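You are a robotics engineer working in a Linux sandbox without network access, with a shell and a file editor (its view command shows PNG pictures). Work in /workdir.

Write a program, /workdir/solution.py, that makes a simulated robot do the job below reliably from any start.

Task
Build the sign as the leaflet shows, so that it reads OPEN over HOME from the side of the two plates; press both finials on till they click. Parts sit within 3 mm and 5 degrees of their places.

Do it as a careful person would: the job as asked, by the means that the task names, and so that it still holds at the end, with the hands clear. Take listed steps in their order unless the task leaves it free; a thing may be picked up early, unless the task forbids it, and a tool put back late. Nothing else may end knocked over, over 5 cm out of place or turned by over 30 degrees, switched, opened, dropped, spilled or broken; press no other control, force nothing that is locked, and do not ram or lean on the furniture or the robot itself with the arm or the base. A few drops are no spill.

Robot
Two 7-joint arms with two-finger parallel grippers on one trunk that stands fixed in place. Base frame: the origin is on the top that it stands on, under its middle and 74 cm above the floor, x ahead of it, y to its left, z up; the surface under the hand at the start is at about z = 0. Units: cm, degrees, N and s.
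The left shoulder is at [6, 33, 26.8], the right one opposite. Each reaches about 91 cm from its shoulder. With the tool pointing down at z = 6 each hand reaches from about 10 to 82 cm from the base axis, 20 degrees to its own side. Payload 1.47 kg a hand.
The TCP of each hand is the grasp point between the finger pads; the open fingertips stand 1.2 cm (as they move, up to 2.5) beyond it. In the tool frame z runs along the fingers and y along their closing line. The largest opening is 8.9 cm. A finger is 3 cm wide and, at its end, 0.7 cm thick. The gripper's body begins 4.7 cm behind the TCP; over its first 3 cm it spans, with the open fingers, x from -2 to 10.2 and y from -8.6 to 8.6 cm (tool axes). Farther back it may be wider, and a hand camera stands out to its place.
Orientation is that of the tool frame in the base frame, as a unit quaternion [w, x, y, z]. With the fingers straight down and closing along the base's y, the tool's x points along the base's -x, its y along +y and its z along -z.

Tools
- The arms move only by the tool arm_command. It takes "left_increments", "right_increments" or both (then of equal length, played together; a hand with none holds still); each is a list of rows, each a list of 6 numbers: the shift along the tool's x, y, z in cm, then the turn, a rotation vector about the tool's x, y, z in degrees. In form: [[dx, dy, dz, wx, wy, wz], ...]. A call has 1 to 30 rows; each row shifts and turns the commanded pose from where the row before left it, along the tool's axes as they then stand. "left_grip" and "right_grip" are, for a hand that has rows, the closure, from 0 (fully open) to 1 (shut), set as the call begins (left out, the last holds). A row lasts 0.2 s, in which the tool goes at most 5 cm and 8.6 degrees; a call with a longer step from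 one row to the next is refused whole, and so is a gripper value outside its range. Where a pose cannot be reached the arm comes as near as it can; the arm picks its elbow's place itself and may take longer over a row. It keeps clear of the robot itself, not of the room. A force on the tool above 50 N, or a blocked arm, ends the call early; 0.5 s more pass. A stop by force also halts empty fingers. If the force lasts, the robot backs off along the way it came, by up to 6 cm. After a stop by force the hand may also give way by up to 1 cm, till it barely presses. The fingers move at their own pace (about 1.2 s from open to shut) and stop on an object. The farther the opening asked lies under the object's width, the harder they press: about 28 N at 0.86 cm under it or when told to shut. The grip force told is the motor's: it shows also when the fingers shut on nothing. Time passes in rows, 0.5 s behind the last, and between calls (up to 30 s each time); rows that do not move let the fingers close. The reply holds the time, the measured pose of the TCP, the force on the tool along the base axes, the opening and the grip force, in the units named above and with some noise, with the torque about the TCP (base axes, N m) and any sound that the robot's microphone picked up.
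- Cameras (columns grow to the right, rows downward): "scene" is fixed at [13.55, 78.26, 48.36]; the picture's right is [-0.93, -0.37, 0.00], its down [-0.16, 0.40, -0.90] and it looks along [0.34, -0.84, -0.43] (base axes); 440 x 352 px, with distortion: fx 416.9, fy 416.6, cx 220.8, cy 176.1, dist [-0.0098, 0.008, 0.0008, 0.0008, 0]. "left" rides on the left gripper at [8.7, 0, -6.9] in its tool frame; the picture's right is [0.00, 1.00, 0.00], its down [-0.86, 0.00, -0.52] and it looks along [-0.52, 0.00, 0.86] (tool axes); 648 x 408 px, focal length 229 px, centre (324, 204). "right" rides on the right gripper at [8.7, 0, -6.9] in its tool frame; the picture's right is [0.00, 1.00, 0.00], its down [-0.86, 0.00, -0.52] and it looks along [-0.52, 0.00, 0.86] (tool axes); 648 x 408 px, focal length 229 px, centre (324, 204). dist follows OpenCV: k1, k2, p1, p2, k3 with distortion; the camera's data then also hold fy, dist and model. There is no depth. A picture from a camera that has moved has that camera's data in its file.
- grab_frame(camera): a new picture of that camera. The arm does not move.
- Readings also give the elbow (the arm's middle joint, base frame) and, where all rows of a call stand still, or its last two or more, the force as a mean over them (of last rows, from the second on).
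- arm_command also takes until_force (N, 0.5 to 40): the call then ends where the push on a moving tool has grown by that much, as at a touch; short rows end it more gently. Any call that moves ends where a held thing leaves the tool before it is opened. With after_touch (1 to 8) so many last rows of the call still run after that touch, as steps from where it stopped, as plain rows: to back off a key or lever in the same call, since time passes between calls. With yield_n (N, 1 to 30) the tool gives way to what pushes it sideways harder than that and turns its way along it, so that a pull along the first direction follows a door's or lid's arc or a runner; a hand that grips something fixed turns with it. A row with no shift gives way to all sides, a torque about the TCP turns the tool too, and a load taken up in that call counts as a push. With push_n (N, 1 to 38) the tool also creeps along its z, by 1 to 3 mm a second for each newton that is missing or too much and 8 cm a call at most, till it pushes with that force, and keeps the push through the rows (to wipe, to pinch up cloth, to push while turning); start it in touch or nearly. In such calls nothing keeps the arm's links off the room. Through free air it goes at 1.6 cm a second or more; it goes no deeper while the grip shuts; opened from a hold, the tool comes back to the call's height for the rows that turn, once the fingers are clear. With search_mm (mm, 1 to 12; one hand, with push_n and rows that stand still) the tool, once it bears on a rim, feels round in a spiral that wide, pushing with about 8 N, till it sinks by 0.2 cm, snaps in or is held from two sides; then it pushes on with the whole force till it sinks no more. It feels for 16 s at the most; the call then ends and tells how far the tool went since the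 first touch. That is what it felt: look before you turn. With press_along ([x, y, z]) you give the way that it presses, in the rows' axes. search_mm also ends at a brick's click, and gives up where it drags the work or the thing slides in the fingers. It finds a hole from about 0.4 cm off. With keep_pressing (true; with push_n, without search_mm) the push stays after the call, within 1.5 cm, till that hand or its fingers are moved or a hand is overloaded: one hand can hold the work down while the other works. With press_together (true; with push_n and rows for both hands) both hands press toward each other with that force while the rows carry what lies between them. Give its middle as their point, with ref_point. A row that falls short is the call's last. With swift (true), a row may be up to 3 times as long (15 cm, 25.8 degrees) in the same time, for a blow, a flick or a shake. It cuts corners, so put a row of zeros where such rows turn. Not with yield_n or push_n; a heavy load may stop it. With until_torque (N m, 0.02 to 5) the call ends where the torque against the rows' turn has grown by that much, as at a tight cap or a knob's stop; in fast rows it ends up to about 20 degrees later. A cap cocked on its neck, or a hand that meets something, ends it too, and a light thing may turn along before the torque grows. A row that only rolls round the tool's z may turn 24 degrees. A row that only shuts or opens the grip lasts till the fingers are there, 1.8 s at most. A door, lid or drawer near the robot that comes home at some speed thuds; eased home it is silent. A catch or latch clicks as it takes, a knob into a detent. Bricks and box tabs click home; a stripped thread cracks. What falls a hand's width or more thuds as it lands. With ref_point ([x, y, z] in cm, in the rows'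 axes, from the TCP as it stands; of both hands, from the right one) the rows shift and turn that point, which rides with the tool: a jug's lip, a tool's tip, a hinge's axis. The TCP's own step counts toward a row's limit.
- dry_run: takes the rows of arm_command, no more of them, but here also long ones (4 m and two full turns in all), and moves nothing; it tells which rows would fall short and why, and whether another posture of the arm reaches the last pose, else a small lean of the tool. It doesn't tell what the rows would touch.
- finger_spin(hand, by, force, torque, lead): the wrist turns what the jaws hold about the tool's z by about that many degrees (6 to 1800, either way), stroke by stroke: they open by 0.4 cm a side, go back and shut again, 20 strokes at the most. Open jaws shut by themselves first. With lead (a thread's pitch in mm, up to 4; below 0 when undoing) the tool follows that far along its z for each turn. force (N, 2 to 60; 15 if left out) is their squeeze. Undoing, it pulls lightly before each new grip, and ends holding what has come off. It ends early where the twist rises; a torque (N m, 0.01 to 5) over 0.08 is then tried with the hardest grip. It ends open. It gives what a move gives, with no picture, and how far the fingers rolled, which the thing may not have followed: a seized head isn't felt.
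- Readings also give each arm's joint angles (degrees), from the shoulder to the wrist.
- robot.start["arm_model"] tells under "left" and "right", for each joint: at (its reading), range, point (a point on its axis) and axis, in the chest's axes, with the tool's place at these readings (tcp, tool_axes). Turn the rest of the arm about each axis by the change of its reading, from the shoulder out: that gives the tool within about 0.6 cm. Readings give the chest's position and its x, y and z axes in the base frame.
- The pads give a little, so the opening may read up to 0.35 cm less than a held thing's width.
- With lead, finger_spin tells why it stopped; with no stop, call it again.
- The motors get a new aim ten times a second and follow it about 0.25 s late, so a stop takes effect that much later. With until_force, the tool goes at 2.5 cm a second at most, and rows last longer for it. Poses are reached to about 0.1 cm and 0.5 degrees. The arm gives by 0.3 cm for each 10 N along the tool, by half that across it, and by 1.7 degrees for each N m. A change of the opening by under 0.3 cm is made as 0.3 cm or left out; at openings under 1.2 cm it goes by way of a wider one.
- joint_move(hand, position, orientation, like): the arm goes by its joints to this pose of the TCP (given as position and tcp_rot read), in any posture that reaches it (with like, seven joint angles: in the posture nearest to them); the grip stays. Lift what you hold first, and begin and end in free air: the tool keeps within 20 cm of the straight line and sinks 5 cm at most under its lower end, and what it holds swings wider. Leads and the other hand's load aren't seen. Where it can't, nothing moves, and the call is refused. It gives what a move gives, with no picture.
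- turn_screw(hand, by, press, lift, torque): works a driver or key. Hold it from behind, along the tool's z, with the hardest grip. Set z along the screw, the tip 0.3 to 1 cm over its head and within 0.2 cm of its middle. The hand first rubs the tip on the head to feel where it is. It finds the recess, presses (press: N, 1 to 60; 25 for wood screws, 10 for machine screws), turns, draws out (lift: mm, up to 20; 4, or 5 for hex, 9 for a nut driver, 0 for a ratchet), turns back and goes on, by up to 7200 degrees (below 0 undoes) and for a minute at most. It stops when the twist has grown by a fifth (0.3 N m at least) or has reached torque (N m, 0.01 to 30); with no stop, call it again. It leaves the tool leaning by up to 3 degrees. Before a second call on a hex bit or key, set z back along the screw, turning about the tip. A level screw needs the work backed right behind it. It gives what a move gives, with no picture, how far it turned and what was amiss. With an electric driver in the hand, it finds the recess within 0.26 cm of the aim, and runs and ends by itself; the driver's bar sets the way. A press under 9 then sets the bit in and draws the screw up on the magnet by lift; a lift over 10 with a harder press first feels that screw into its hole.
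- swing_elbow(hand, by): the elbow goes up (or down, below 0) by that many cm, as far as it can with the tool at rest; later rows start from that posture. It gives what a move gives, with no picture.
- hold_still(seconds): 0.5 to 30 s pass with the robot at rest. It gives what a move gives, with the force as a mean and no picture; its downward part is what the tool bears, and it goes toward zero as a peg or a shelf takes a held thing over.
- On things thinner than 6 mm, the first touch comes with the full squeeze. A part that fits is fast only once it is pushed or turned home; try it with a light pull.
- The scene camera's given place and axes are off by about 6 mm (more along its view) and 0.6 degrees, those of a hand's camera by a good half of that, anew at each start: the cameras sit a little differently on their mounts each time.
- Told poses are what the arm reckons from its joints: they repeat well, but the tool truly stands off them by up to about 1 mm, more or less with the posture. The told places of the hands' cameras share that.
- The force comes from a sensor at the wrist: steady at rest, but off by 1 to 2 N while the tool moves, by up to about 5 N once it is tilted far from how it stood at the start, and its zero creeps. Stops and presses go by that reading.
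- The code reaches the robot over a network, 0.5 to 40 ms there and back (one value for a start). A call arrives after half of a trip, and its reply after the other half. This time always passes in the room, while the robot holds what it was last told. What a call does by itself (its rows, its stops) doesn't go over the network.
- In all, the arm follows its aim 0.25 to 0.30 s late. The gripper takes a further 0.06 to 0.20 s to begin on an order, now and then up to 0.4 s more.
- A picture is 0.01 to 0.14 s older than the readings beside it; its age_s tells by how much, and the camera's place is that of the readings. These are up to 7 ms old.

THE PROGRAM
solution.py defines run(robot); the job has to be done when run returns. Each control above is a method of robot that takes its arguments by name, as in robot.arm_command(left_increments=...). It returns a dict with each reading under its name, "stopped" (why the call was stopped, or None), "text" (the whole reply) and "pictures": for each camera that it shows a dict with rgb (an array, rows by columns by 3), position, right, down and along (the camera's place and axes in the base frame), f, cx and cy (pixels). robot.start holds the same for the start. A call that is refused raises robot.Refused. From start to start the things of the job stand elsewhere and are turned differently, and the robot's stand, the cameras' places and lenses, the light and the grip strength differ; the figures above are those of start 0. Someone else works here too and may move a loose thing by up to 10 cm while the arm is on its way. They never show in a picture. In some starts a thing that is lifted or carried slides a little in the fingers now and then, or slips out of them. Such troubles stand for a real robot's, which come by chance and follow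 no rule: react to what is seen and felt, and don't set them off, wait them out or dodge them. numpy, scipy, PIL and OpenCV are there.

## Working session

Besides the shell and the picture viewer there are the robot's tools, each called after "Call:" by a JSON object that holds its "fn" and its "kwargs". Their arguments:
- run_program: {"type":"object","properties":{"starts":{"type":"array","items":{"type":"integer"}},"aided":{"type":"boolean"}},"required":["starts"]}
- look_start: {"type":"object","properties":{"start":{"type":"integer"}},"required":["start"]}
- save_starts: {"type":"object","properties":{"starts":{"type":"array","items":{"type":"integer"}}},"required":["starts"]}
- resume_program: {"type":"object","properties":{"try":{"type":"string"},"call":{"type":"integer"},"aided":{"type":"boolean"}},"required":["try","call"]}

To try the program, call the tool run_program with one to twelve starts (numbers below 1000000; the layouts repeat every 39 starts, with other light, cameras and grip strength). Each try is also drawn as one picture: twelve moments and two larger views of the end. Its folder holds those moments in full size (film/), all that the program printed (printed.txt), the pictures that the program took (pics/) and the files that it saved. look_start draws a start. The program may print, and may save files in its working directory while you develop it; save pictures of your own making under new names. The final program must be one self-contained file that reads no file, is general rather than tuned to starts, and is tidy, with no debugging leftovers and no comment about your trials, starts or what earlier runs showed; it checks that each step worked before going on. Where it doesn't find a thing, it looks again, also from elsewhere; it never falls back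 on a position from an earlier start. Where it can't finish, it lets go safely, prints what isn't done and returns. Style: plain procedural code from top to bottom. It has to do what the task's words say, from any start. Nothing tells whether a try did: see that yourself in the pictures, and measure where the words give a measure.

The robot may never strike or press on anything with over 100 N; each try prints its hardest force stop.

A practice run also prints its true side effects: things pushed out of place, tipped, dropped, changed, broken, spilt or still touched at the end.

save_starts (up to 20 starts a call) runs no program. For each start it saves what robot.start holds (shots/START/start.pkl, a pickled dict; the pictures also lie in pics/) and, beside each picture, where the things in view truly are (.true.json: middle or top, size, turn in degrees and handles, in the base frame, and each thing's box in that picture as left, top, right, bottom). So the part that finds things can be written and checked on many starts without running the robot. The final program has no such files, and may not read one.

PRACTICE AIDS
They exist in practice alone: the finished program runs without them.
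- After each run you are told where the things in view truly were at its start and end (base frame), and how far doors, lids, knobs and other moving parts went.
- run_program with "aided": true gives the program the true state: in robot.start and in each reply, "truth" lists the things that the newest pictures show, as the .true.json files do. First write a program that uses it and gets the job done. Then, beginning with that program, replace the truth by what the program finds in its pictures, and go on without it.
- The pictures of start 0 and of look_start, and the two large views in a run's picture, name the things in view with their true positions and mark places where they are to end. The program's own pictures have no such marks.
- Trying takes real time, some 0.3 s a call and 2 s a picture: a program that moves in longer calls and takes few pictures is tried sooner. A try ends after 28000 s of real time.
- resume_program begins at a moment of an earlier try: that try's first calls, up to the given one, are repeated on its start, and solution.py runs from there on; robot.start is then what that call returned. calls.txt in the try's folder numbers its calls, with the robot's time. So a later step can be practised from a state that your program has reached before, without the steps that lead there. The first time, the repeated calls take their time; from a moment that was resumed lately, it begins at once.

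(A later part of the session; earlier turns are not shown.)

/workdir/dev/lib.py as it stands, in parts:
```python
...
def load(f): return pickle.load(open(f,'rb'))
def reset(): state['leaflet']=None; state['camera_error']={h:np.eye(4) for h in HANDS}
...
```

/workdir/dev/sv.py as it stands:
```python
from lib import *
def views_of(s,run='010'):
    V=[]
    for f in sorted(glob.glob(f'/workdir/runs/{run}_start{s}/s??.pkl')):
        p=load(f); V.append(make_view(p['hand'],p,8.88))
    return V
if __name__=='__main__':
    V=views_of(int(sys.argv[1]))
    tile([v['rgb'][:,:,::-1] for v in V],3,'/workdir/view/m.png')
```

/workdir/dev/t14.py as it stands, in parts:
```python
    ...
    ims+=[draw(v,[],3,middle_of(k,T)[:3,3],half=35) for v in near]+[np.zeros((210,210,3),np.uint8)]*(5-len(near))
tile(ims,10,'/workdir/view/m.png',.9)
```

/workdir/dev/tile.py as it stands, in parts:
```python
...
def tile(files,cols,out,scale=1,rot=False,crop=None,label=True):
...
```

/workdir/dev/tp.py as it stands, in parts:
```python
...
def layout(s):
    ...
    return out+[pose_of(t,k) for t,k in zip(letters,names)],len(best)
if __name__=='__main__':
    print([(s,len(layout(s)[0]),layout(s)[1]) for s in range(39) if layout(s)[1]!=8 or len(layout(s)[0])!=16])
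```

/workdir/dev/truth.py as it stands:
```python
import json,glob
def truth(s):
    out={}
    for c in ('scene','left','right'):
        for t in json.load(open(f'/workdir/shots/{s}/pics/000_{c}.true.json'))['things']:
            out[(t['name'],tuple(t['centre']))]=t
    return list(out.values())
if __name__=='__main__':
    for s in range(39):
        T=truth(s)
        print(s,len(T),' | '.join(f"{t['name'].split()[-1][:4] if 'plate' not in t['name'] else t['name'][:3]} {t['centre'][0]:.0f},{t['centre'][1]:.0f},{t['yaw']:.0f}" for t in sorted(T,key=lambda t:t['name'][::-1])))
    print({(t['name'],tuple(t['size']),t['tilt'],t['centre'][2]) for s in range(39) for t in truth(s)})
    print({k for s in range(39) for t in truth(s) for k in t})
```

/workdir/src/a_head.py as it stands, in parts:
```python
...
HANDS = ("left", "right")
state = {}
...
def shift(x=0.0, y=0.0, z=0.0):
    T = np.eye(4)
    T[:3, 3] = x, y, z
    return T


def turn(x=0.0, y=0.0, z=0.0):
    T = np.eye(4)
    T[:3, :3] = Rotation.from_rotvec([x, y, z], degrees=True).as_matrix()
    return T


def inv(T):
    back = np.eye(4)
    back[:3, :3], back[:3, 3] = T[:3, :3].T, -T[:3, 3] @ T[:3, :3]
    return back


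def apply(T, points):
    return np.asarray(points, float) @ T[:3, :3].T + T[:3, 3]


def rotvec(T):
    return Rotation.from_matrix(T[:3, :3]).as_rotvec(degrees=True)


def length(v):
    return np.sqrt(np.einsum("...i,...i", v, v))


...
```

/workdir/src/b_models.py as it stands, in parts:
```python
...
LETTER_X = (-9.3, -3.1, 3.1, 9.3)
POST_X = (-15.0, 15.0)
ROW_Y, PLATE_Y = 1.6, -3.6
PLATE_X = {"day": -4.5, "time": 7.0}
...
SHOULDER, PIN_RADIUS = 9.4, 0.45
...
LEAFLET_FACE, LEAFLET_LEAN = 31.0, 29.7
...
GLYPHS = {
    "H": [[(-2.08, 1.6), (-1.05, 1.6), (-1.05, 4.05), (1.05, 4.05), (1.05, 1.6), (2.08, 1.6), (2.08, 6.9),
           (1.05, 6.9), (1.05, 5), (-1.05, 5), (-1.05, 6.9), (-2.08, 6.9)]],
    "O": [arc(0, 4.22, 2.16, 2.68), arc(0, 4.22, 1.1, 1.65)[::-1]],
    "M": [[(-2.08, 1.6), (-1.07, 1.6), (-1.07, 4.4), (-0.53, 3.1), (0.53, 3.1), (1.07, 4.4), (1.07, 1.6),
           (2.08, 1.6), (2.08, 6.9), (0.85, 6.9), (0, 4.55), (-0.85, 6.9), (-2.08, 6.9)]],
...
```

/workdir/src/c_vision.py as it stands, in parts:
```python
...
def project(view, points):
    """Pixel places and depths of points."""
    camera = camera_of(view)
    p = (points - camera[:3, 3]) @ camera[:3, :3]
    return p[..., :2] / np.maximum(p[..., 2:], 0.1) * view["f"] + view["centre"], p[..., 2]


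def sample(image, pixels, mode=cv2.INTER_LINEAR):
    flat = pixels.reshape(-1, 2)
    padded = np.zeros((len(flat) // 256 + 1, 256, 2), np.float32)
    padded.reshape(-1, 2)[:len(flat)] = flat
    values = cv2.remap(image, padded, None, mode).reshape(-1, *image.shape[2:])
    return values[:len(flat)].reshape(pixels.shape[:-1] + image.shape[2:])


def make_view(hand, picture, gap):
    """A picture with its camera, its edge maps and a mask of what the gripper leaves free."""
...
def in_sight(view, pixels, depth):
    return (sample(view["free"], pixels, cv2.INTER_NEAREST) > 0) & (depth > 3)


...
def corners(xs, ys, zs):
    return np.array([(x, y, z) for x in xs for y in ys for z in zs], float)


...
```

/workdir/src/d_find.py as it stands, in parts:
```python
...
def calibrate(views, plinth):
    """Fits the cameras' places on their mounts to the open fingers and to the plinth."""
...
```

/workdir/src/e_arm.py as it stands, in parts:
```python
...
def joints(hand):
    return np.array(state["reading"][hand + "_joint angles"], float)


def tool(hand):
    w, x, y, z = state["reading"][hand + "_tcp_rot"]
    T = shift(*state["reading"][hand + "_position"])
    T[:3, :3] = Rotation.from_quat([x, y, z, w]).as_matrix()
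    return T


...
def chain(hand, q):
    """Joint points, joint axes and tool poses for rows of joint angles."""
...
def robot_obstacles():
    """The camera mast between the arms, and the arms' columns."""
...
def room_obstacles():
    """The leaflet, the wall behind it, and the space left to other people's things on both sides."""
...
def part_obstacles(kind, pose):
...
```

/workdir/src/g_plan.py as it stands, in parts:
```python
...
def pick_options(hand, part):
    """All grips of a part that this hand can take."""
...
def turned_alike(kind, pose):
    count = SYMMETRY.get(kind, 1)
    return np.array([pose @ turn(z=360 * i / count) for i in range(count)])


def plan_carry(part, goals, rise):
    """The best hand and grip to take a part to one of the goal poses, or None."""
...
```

```bash
cd /workdir/dev; cat > t20.py <<'E'
from tp import *
S=list(map(int,sys.argv[1:])) or range(39)
LF=load('leaflets.pkl')
def steps(P):
    row=P@shift(0,ROW_Y,3)
    rail=row@shift(z=SHOULDER-POST_DEPTH)
    out=[(k,row@shift(x,0,-SLOT_DEPTH),4) for k,x in zip('HOME',LETTER_X)]
    out+=[('post',row@shift(x,0,-POST_DEPTH),4) for x in POST_X]
    out+=[('rail',rail,5.5)]+[('finial',rail@shift(x,0,2.2),4) for x in POST_X]
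    out+=[(k,rail@shift(x,0,2.2-SLOT_DEPTH),4) for k,x in zip('OPEN',LETTER_X)]
    out+=[(k,P@shift(x,PLATE_Y,2.7)@turn(x=17),3) for k,x in PLATE_X.items()]
    return out
for s in S:
    reset(); L,_=layout(s); st=load(f'/workdir/shots/{s}/start.pkl'); t=time.time()
    state.update(arm_model=st['arm_model'],chest=np.array([0,0,26.8]),reading=st,held={},leaflet=LF[s])
    state['parts']=[{'kind':k,'pose':T} for k,T in L if k!='leaflet']
    P=dict(L)['plinth']; o=[]
    for k,G,rise in steps(P):
        c=[p for p in state['parts'] if p['kind']==k and not p.get('done')]
        if not c: continue
        pl=[(plan_carry(p,turned_alike(k,G),rise),p) for p in c]
        b,p=min(pl,key=lambda x:x[0]['cost'] if x[0] else 1e9)
        if b: 
            T=p['pose']@b['grip']; o.append(f"{k[:2]}{b['hand'][0]}{b['cost']:.0f}")
        else: o.append(f"{k[:2]}!({','.join(str(len(pick_options(h,p))) for h in HANDS)})")
        p['pose']=G; p['done']=1
    print(s,round(time.time()-t),P[:2,3].round(),' '.join(o),flush=True)
E
export OMP_NUM_THREADS=1 OPENBLAS_NUM_THREADS=1; (python3 t20.py $(seq 0 19) > /tmp/a.txt 2>&1 &) ; python3 t20.py $(seq 20 38) > /tmp/b.txt 2>&1; sleep 5; cat /tmp/a.txt /tmp/b.txt
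```

```text
0 25 [38. -3.] Hl0 Ol0 Ml0 El0 por4 po!(30,45) rar1 fir6 fi!(8,2) Or0 Pl0 Er0 Nl0 dal3 ti!(0,0)
1 28 [ 39. -16.] Hl0 Or0 Mr0 Er0 po!(8,45) po!(4,66) ral0 fir9 fi!(0,10) Ol0 Pr0 Er0 Nr0 dal4 tir3
2 26 [40.  6.] Hl0 Or0 Ml1 Er0 por3 po!(44,54) rar0 fir5 fil12 Or0 Pl0 El1 Nr0 dar3 til3
3 33 [32.  1.] Hr0 Or0 Ml0 Er0 por3 po!(43,47) ral0 fil5 fil6 Or0 Pl0 El1 Nl0 dar3 til3
4 32 [39. -2.] Hl0 Ol0 Ml0 Er0 por3 por5 ral0 fir6 fir8 Or0 Pr0 Er1 Nl0 dal3 til3
5 25 [34. -2.] Hl0 Ol0 Ml0 Er0 por4 por5 rar0 fir6 fir6 Or11 Pr0 Er0 Nr0 dar5 til3
6 23 [ 38. -11.] Hr0 Ol0 Mr0 El0 por4 por8 ral0 fir6 fir5 O!(0,0) Pl0 El1 Nr0 dal4 til3
7 22 [ 40. -11.] Hr0 Ol0 Mr0 El0 por4 po!(20,74) ral0 fir6 fir8 Or0 Pl0 El8 Nr0 dar4 tir6
8 21 [44.  0.] Hr0 Or0 Mr0 El0 por3 po!(36,66) rar0 fil5 fir5 Ol1 Pl0 Er1 Nl0 dal3 til4
9 22 [39. -3.] Hr0 Ol0 Ml0 Er0 por3 por5 rar0 fir6 fir12 Ol2 Pl0 El0 Nl0 dal3 tir7
10 18 [ 39. -11.] Hl0 Or0 Mr0 El0 por5 po!(0,62) rar2 fir9 fi!(0,4) Or2 Pr3 El0 Nr0 dar5 til3
11 25 [ 39. -13.] Hr0 Ol0 Ml0 El0 por5 po!(2,56) ral0 fir7 fil11 Ol0 Pr0 El0 Nl0 dar3 til4
12 28 [37. -3.] Hl0 Or0 Ml0 El0 por3 po!(0,0) rar0 fir6 fil9 Or0 Pr0 El0 Nr0 dal3 til3
13 28 [ 39. -13.] Hl0 Ol0 Ml0 El0 po!(14,45) po!(0,55) ral0 fil6 fil11 Or0 Pl0 El0 Nr0 dal3 til3
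14 19 [ 38. -16.] Hl0 Or0 Mr0 Er0 por5 po!(7,46) ral0 fir6 fi!(0,0) Ol0 Pr0 Er0 Nr0 til3
15 20 [41. -4.] Hr0 Or0 Ml0 Er0 por3 po!(26,62) ral0 fir6 fir9 O!(0,0) Pr0 El0 Nr0 dal3 tir3
16 19 [38. -1.] Hr4 Or0 M!(0,0) Er0 por3 por5 rar0 fil7 fir9 Ol0 Pl0 El0 dal3 til3
17 21 [38. -5.] Hl0 Ol0 Ml0 Er0 por5 po!(27,60) ral0 fir6 fi!(2,2) O!(0,0) Pl0 Er0 Nr0 dal6 tir5
20 26 [ 40. -33.] Hr0 Or0 M!(0,0) Er0 por4 por4 rar4 fir5 fi!(0,0) Ol0 Pl0 Er0 Nr0 dar5 tir4
21 23 [ 39. -43.] Hr0 Or0 Mr7 Er0 por7 po!(0,57) rar0 fir5 fir11 Ol1 Pr1 Er2 Nr0 dar5 tir4
22 23 [ 30. -41.] Hl0 Ol0 Mr0 Er2 po!(0,32) po!(0,48) rar4 fir6 fir7 Ol0 Pr0 Er11 Nr0 da!(0,63) tir5
23 26 [36.  2.] Hl0 Ol0 Mr0 El3 por3 pol6 ral0 fir6 fir7 Ol0 Pl0 E!(1,1) Nl1 dal5 til3
24 31 [36.  3.] Hl2 Ol0 Ml0 Er0 pol5 pol4 ral0 fir6 fil6 Or1 Pr0 Er0 Nr0 dar3 tir3
25 24 [ 38. -14.] Hl0 Or0 Mr0 El0 por5 po!(10,69) ral2 fir6 fil10 Or0 Pl0 Er0 Nl0 da!(0,0) tir4
26 27 [38. -4.] Hr0 Ol0 Mr0 Er0 por3 po!(42,77) rar0 fir6 fil6 Or1 Pr0 El0 Nl0 dal5 til3
27 22 [39. -2.] Hl0 Or0 Mr0 El0 po!(31,46) po!(12,43) ral0 fil6 fir6 Ol0 Pr0 El0 Nl0 tir3
28 21 [ 37. -36.] Hr0 Or0 Mr1 Er0 por5 po!(0,37) ral1 fir5 fir8 Ol0 Pr0 Er3 Nr0 dar5 tir5
29 21 [38.  4.] Hl0 Ol0 Ml0 El0 pol3 por3 ral0 fil6 fi!(0,8) Or0 Pr0 Er0 Nl0 da!(0,0) til3
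30 25 [42. -6.] Hr0 Or0 Ml2 Er0 por3 por7 ral2 fir5 fir6 Or1 Pr0 El0 Nr0 dal3 til3
31 21 [37. -3.] Hr0 Or0 Mr0 Er0 por3 po!(32,53) rar0 fil5 fil7 Ol4 Pl0 El0 Nr1 da!(0,0) tir3
32 22 [38. -5.] Hr0 Or0 Mr0 El0 por3 po!(29,58) ral0 fil6 fir7 Ol0 Pr1 Er1 Nr0 dar4 til3
33 24 [39. -3.] Hr0 Or0 Ml1 Er0 por3 po!(34,63) ral1 fil6 fir10 Or0 Pl0 El0 Nl0 dal4 til3
34 21 [40. -4.] Hl0 Ol0 Mr0 El0 por6 po!(28,48) ral0 fir6 fil6 Ol0 Pr0 Er0 Nl0 dar4 til5
35 22 [38. -8.] Hl0 Or0 Mr0 Er0 por4 po!(19,48) ral0 fir6 fir8 Or0 Pr0 Er0 Nr0 dal3 til3
36 24 [40. -7.] Hr0 Or0 Mr1 Er0 por3 po!(30,62) rar0 fil6 fir9 Ol0 Pr0 Er0 Nl1 dar6 tir3
37 23 [38. -1.] Hl0 Or0 Mr0 Er0 por3 por4 rar0 fil5 fil6 Or0 Pl0 E!(0,0) Nr0 dal4 til3
38 25 [37. -0.] Hl0 Or0 Mr0 Er0 por3 por8 rar0 fir6 fir10 Or0 Pl0 El0 Nr0 dal3 til3
```

```bash
cd /workdir/dev; cat > t21.py <<'E'
from tp import *
LF=load('leaflets.pkl')
def plan_img(s,mark=None):
    L,_=layout(s); st=load(f'/workdir/shots/{s}/start.pkl')
    state.update(arm_model=st['arm_model'],chest=np.array([0,0,26.8]),reading=st,held={},leaflet=LF[s])
    sc=3.6; im=np.full((int(95*sc),int(150*sc),3),255,np.uint8)
    def px(p): return np.int32(np.c_[(60-p[:,1])*sc,(83-p[:,0])*sc])
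    def box(b,col):
        T,h,r=b; P=apply(T,corners(*[(-a-r,a+r) for a in h])); cv2.polylines(im,[cv2.convexHull(px(P))],True,col,1)
    for b in room_obstacles()[1:]+robot_obstacles(): box(b,(180,180,180))
    P=apply(LF[s]@turn(x=-LEAFLET_LEAN),corners((-21,21),(0,),(0,31))); cv2.polylines(im,[cv2.convexHull(px(P))],True,(0,150,0),1)
    for k,T in L:
        if k=='leaflet': continue
        box(part_obstacles(k,T)[0],(0,0,255) if k==mark else (0,0,0))
        if k in GLYPHS: cv2.putText(im,k,tuple(px(T[None,:3,3])[0]+6),0,0.35,(255,0,0),1)
    cv2.putText(im,str(s),(5,15),0,.6,(0,0,255),2)
    return im
if __name__=='__main__':
    tile([plan_img(int(a.split(':')[0]),a.split(':')[1]) for a in sys.argv[1:]],3,'/workdir/view/m.png')
E
python3 t21.py 0:time 6:O 12:post 14:finial 15:O 17:O 20:M 25:day 29:day 31:day 37:E 23:E
```

```text
(no output)
```

View /workdir/view/m.png

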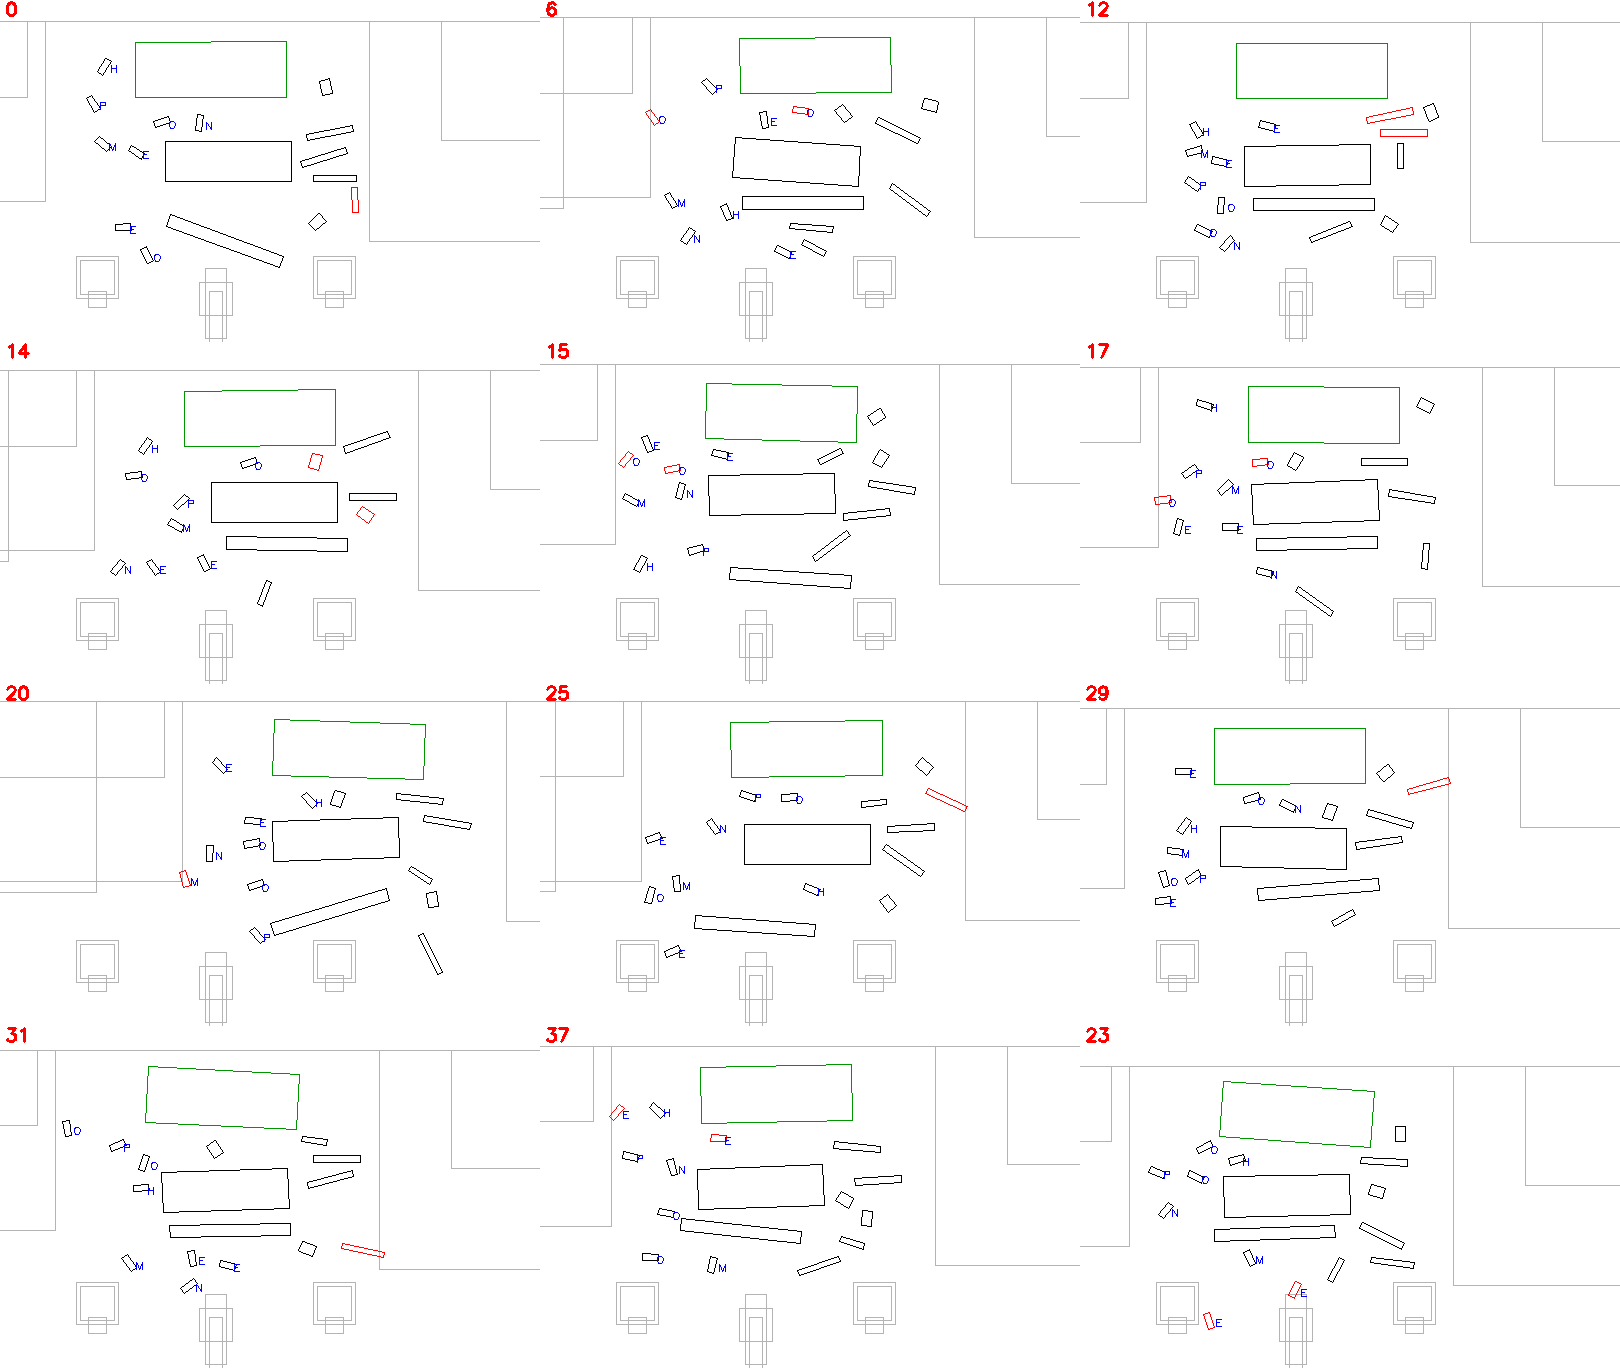

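```bash
cd /workdir/dev; cat > t22.py <<'E'
from tp import *
LF=load('leaflets.pkl')
def ortho(s,z=0):
    reset(); V=views_of(s); L,_=layout(s); pl={'kind':'plinth','pose':dict(L)['plinth']}; calibrate(V,pl)
    sc=4.2; c=LF[s][:2,3]
    X,Y=np.meshgrid(c[0]+25-np.arange(int(85*sc))/sc,c[1]+90-np.arange(int(180*sc))/sc,indexing='ij'); P=np.dstack([X,Y,X*0+z])
    best=np.full(X.shape,1e9); im=np.zeros(X.shape+(3,),np.uint8)
    for v in V:
        px,d=project(v,P); w=np.where(in_sight(v,px,d),length(P-v['told'][:3,3]),1e9); m=w<best; best[m]=w[m]; im[m]=sample(v['rgb'],px)[m][:,::-1]
    for y in range(-80,81,10):
        cv2.line(im,(int((90-y)*sc),0),(int((90-y)*sc),8),(0,0,255)); cv2.putText(im,str(y),(int((90-y)*sc)-10,20),0,.35,(0,0,255),1)
    for x in range(-50,21,10): cv2.putText(im,str(x),(2,int((25-x)*sc)+3),0,.35,(0,0,255),1)
    for y in (-44,46): cv2.line(im,(int((90-y)*sc),30),(int((90-y)*sc),400),(0,255,255))
    cv2.putText(im,str(s),(40,45),0,.7,(0,0,255),2)
    return im
tile([ortho(s) for s in (0,20,29,22,24,7)],2,'/workdir/view/m.png')
E
python3 t22.py
```

```text
(no output)
```

View /workdir/view/m.png

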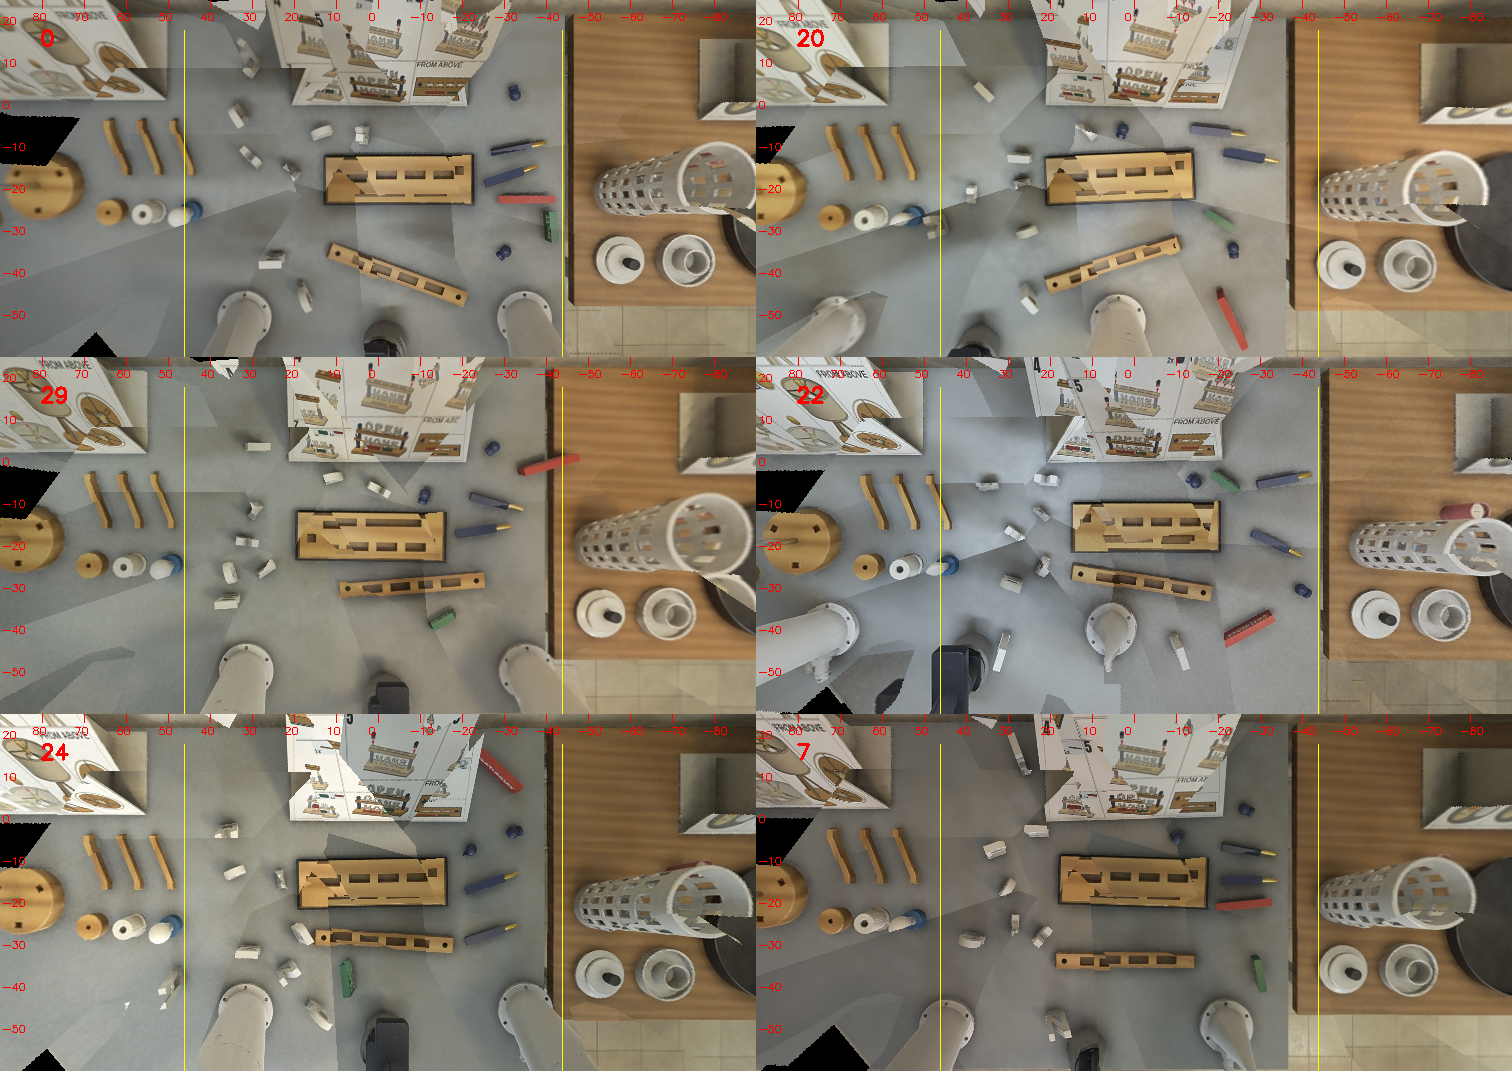

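```bash
cd /workdir/dev; cat > t23.py <<'E'
from tp import *
for s in (0,3,20):
  st=load(f'/workdir/shots/{s}/start.pkl'); state.update(arm_model=st['arm_model'],chest=np.array([0,0,26.8]))
  for f in sorted(glob.glob(f'/workdir/runs/010_start{s}/s??.pkl'))[::2]:
    p=load(f); v=make_view(p['hand'],p,8.88); state['reading']=p['read']; T=tool(p['hand']); D=inv(T)@v['tool']; C=chain(p['hand'],joints(p['hand']))[2][0]
    print(s,p['hand'][0],'tool',D[:3,3],rotvec(D),'base',v['tool'][:3,3]-T[:3,3],'chain',C[:3,3]-T[:3,3])
print(p['read']); print({k:v for k,v in p.items() if k not in('rgb','read')})
E
python3 t23.py; cat /workdir/runs/calls.txt | head -5; ls /workdir/runs/010_start0/pics | head -5
```

```text
0 l tool [-0.024 -0.008 -0.021] [ 0.009  0.016 -0.098] base [0.019 0.017 0.021] chain [-0.053 -0.016 -0.06 ]
0 l tool [ 0.032 -0.057 -0.024] [ 0.041 -0.019 -0.05 ] base [0.064 0.013 0.024] chain [ 0.047 -0.011 -0.012]
0 l tool [ 0.06  -0.039 -0.015] [-0.035  0.021 -0.135] base [0.07  0.016 0.015] chain [ 0.05  -0.004  0.009]
0 r tool [-0.044  0.036 -0.02 ] [ 0.006 -0.008 -0.031] base [ 0.049 -0.029  0.02 ] chain [ 0.037 -0.02   0.041]
0 r tool [ 0.024  0.084 -0.019] [-0.019  0.047 -0.063] base [ 0.08  -0.036  0.019] chain [ 0.01  -0.018 -0.005]
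0 r tool [ 0.046  0.054 -0.009] [ 0.051  0.032 -0.063] base [ 0.061 -0.035  0.009] chain [0.023 0.02  0.015]
3 l tool [-0.04  -0.053  0.033] [-0.006 -0.087 -0.053] base [ 0.066  0.008 -0.033] chain [-0.026  0.027 -0.007]
3 l tool [ 0.09  -0.035  0.024] [ 0.007  0.079 -0.005] base [ 0.097  0.002 -0.024] chain [ 0.011 -0.024 -0.017]
3 l tool [ 0.047 -0.051  0.014] [ 0.138 -0.045 -0.089] base [ 0.069 -0.003 -0.014] chain [0.016 0.063 0.021]
3 r tool [-0.127 -0.016  0.004] [ 0.022 -0.031 -0.053] base [ 0.028 -0.125 -0.005] chain [ 0.023 -0.014 -0.004]
3 r tool [-0.09  -0.034  0.009] [-0.007  0.092  0.042] base [-0.001 -0.096 -0.009] chain [-0.002  0.003 -0.03 ]
3 r tool [-0.04   0.127  0.019] [ 0.015  0.131 -0.106] base [ 0.006 -0.133 -0.019] chain [ 0.    -0.019 -0.024]
20 l tool [-0.043  0.056  0.024] [ 0.008 -0.083  0.049] base [-0.027  0.065 -0.024] chain [ 0.049 -0.033  0.042]
20 l tool [-0.042 -0.101  0.013] [-0.017  0.039 -0.024] base [-0.042  0.101 -0.014] chain [0.057 0.055 0.075]
20 l tool [ 0.053 -0.068  0.01 ] [ 0.018 -0.032 -0.064] base [-0.046  0.073 -0.01 ] chain [0.046 0.019 0.055]
20 r tool [ 0.097 -0.101 -0.043] [ 0.012 -0.036  0.006] base [0.096 0.101 0.043] chain [0.032 0.016 0.057]
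20 r tool [0.12  0.024 0.002] [-0.048  0.002 -0.015] base [ 0.096  0.076 -0.003] chain [0.005 0.069 0.015]
20 r tool [ 0.013  0.11  -0.014] [-0.069  0.072  0.04 ] base [0.099 0.05  0.014] chain [ 0.014 -0.026  0.002]
{'stopped': None, 'clock': 34.1, 'left_position': [24.34, 54.89, 39.83], 'left_tcp_rot': [0.0, -0.076, 0.997, -0.001], 'left_contact_force': [0.0, 0.1, -0.2], 'left_moment': [0.0, 0.01, 0.0], 'left_finger_gap': 8.89, 'left_grasp_force': 0.1, 'left_joint angles': [-50.3, -35.0, 0.1, 120.0, 0.2, 95.0, 138.5], 'left_elbow': [-2.02, 23.4, 53.81], 'right_position': [37.9, -63.17, 26.0], 'right_tcp_rot': [0.0, 0.572, 0.82, 0.001], 'right_contact_force': [0.0, -0.1, 0.1], 'right_moment': [0.02, 0.01, 0.0], 'right_finger_gap': 8.89, 'right_grasp_force': 0.1, 'right_joint angles': [-41.2, -6.8, -2.2, 119.1, -0.1, 67.8, -153.5], 'right_elbow': [7.18, -34.29, 56.49], 'chest position': [-0.01, -0.02, 26.8], 'chest axes': [[1.0, 0.0, 0.0], [0.0, 1.0, 0.0], [0.0, 0.0, 1.0]]}
{'position': array([ 35.  , -55.01,  32.89]), 'right': array([0.939, 0.345, 0.003]), 'down': array([ 0.294, -0.805,  0.515]), 'along': array([ 0.18 , -0.482, -0.857]), 'f': 228.6, 'cx': 324.0, 'cy': 204.0, 'age_s': 0.028, 'hand': 'right'}
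000_left.json
000_left.png
000_right.json
000_right.png
000_scene.jsoncat: /workdir/runs/calls.txt: No such file or directory
```

```bash
cd /workdir; ls runs/010_start0/pics | tr '\n' ' ' | cut -c1-400; echo; cat runs/010_start0/pics/$(ls runs/010_start0/pics | grep json | tail -1); echo; ls runs/009_start8 | head -20 | tr '\n' ' '; head -c 600 runs/009_start8/calls.txt; ls runs/010_start0/calls.txt; df -h /workdir | tail -1; grep -n "likely_spots" dev/*.py | head
```

```text
000_left.json 000_left.png 000_right.json 000_right.png 000_scene.json 000_scene.png 004_left.json 004_left.png 006_left.json 006_left.png 008_left.json 008_left.png 011_left.json 011_left.png 013_left.json 013_left.png 016_left.json 016_left.png 019_right.json 019_right.png 022_right.json 022_right.png 024_right.json 024_right.png 026_right.json 026_right.png 029_right.json 029_right.png 031_righ

{"position": [28.93, -7.35, 32.87], "right": [0.0046, -1.0, 0.0022], "down": [-0.856, -0.0028, 0.5169], "along": [-0.5169, -0.0042, -0.856], "f": 228.6, "cx": 324.0, "cy": 204.0, "age_s": 0.037}
base0.pkl cal-120.pkl cal-60.pkl cal120.pkl cal180.pkl cal60.pkl calls.txt film film.png let0a.pkl let0b.pkl let1a.pkl let1b.pkl let2a.pkl let2b.pkl let4a.pkl let4b.pkl let5a.pkl let5b.pkl let6a.pkl 1 3.2 s joint_move
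2 5.7 s joint_move
3 5.7 s grab_frame
4 7.7 s joint_move
5 7.7 s grab_frame
6 9.7 s joint_move
7 9.7 s grab_frame
8 11.7 s joint_move
9 11.7 s grab_frame
10 13.7 s joint_move
11 13.7 s grab_frame
12 17.1 s joint_move
13 17.1 s grab_frame
14 17.1 s grab_frame
15 18.6 s joint_move
16 18.6 s grab_frame
17 20.6 s joint_move
18 22.1 s joint_move
19 22.1 s grab_frame
20 23.4 s joint_move
21 23.4 s grab_frame
22 25.5 s joint_move
23 25.5 s grab_frame
24 26.6 s joint_move
25 26.6 s grab_frame
26 29.2 s joint_move
27 30.4 s joint_move
28 30.4 s grab_frame
29 31.9 s joint_move
30 31.9runs/010_start0/calls.txt
/dev/vda        252G  1.9G   80G   3% /
dev/t1.py:8:    F=[f for sp in likely_spots(plan,'plinth',rest,3) for f in search('plinth',sp,rest,V)]
dev/t13.py:22:        sp=np.array([x[:2,3] for x in likely_spots(plan,'H',usual_rest('H'),40)])
dev/t4.py:16:    F=[f for sp in likely_spots(plan,'plinth',rest,3) for f in search('plinth',sp,rest,V)]
```

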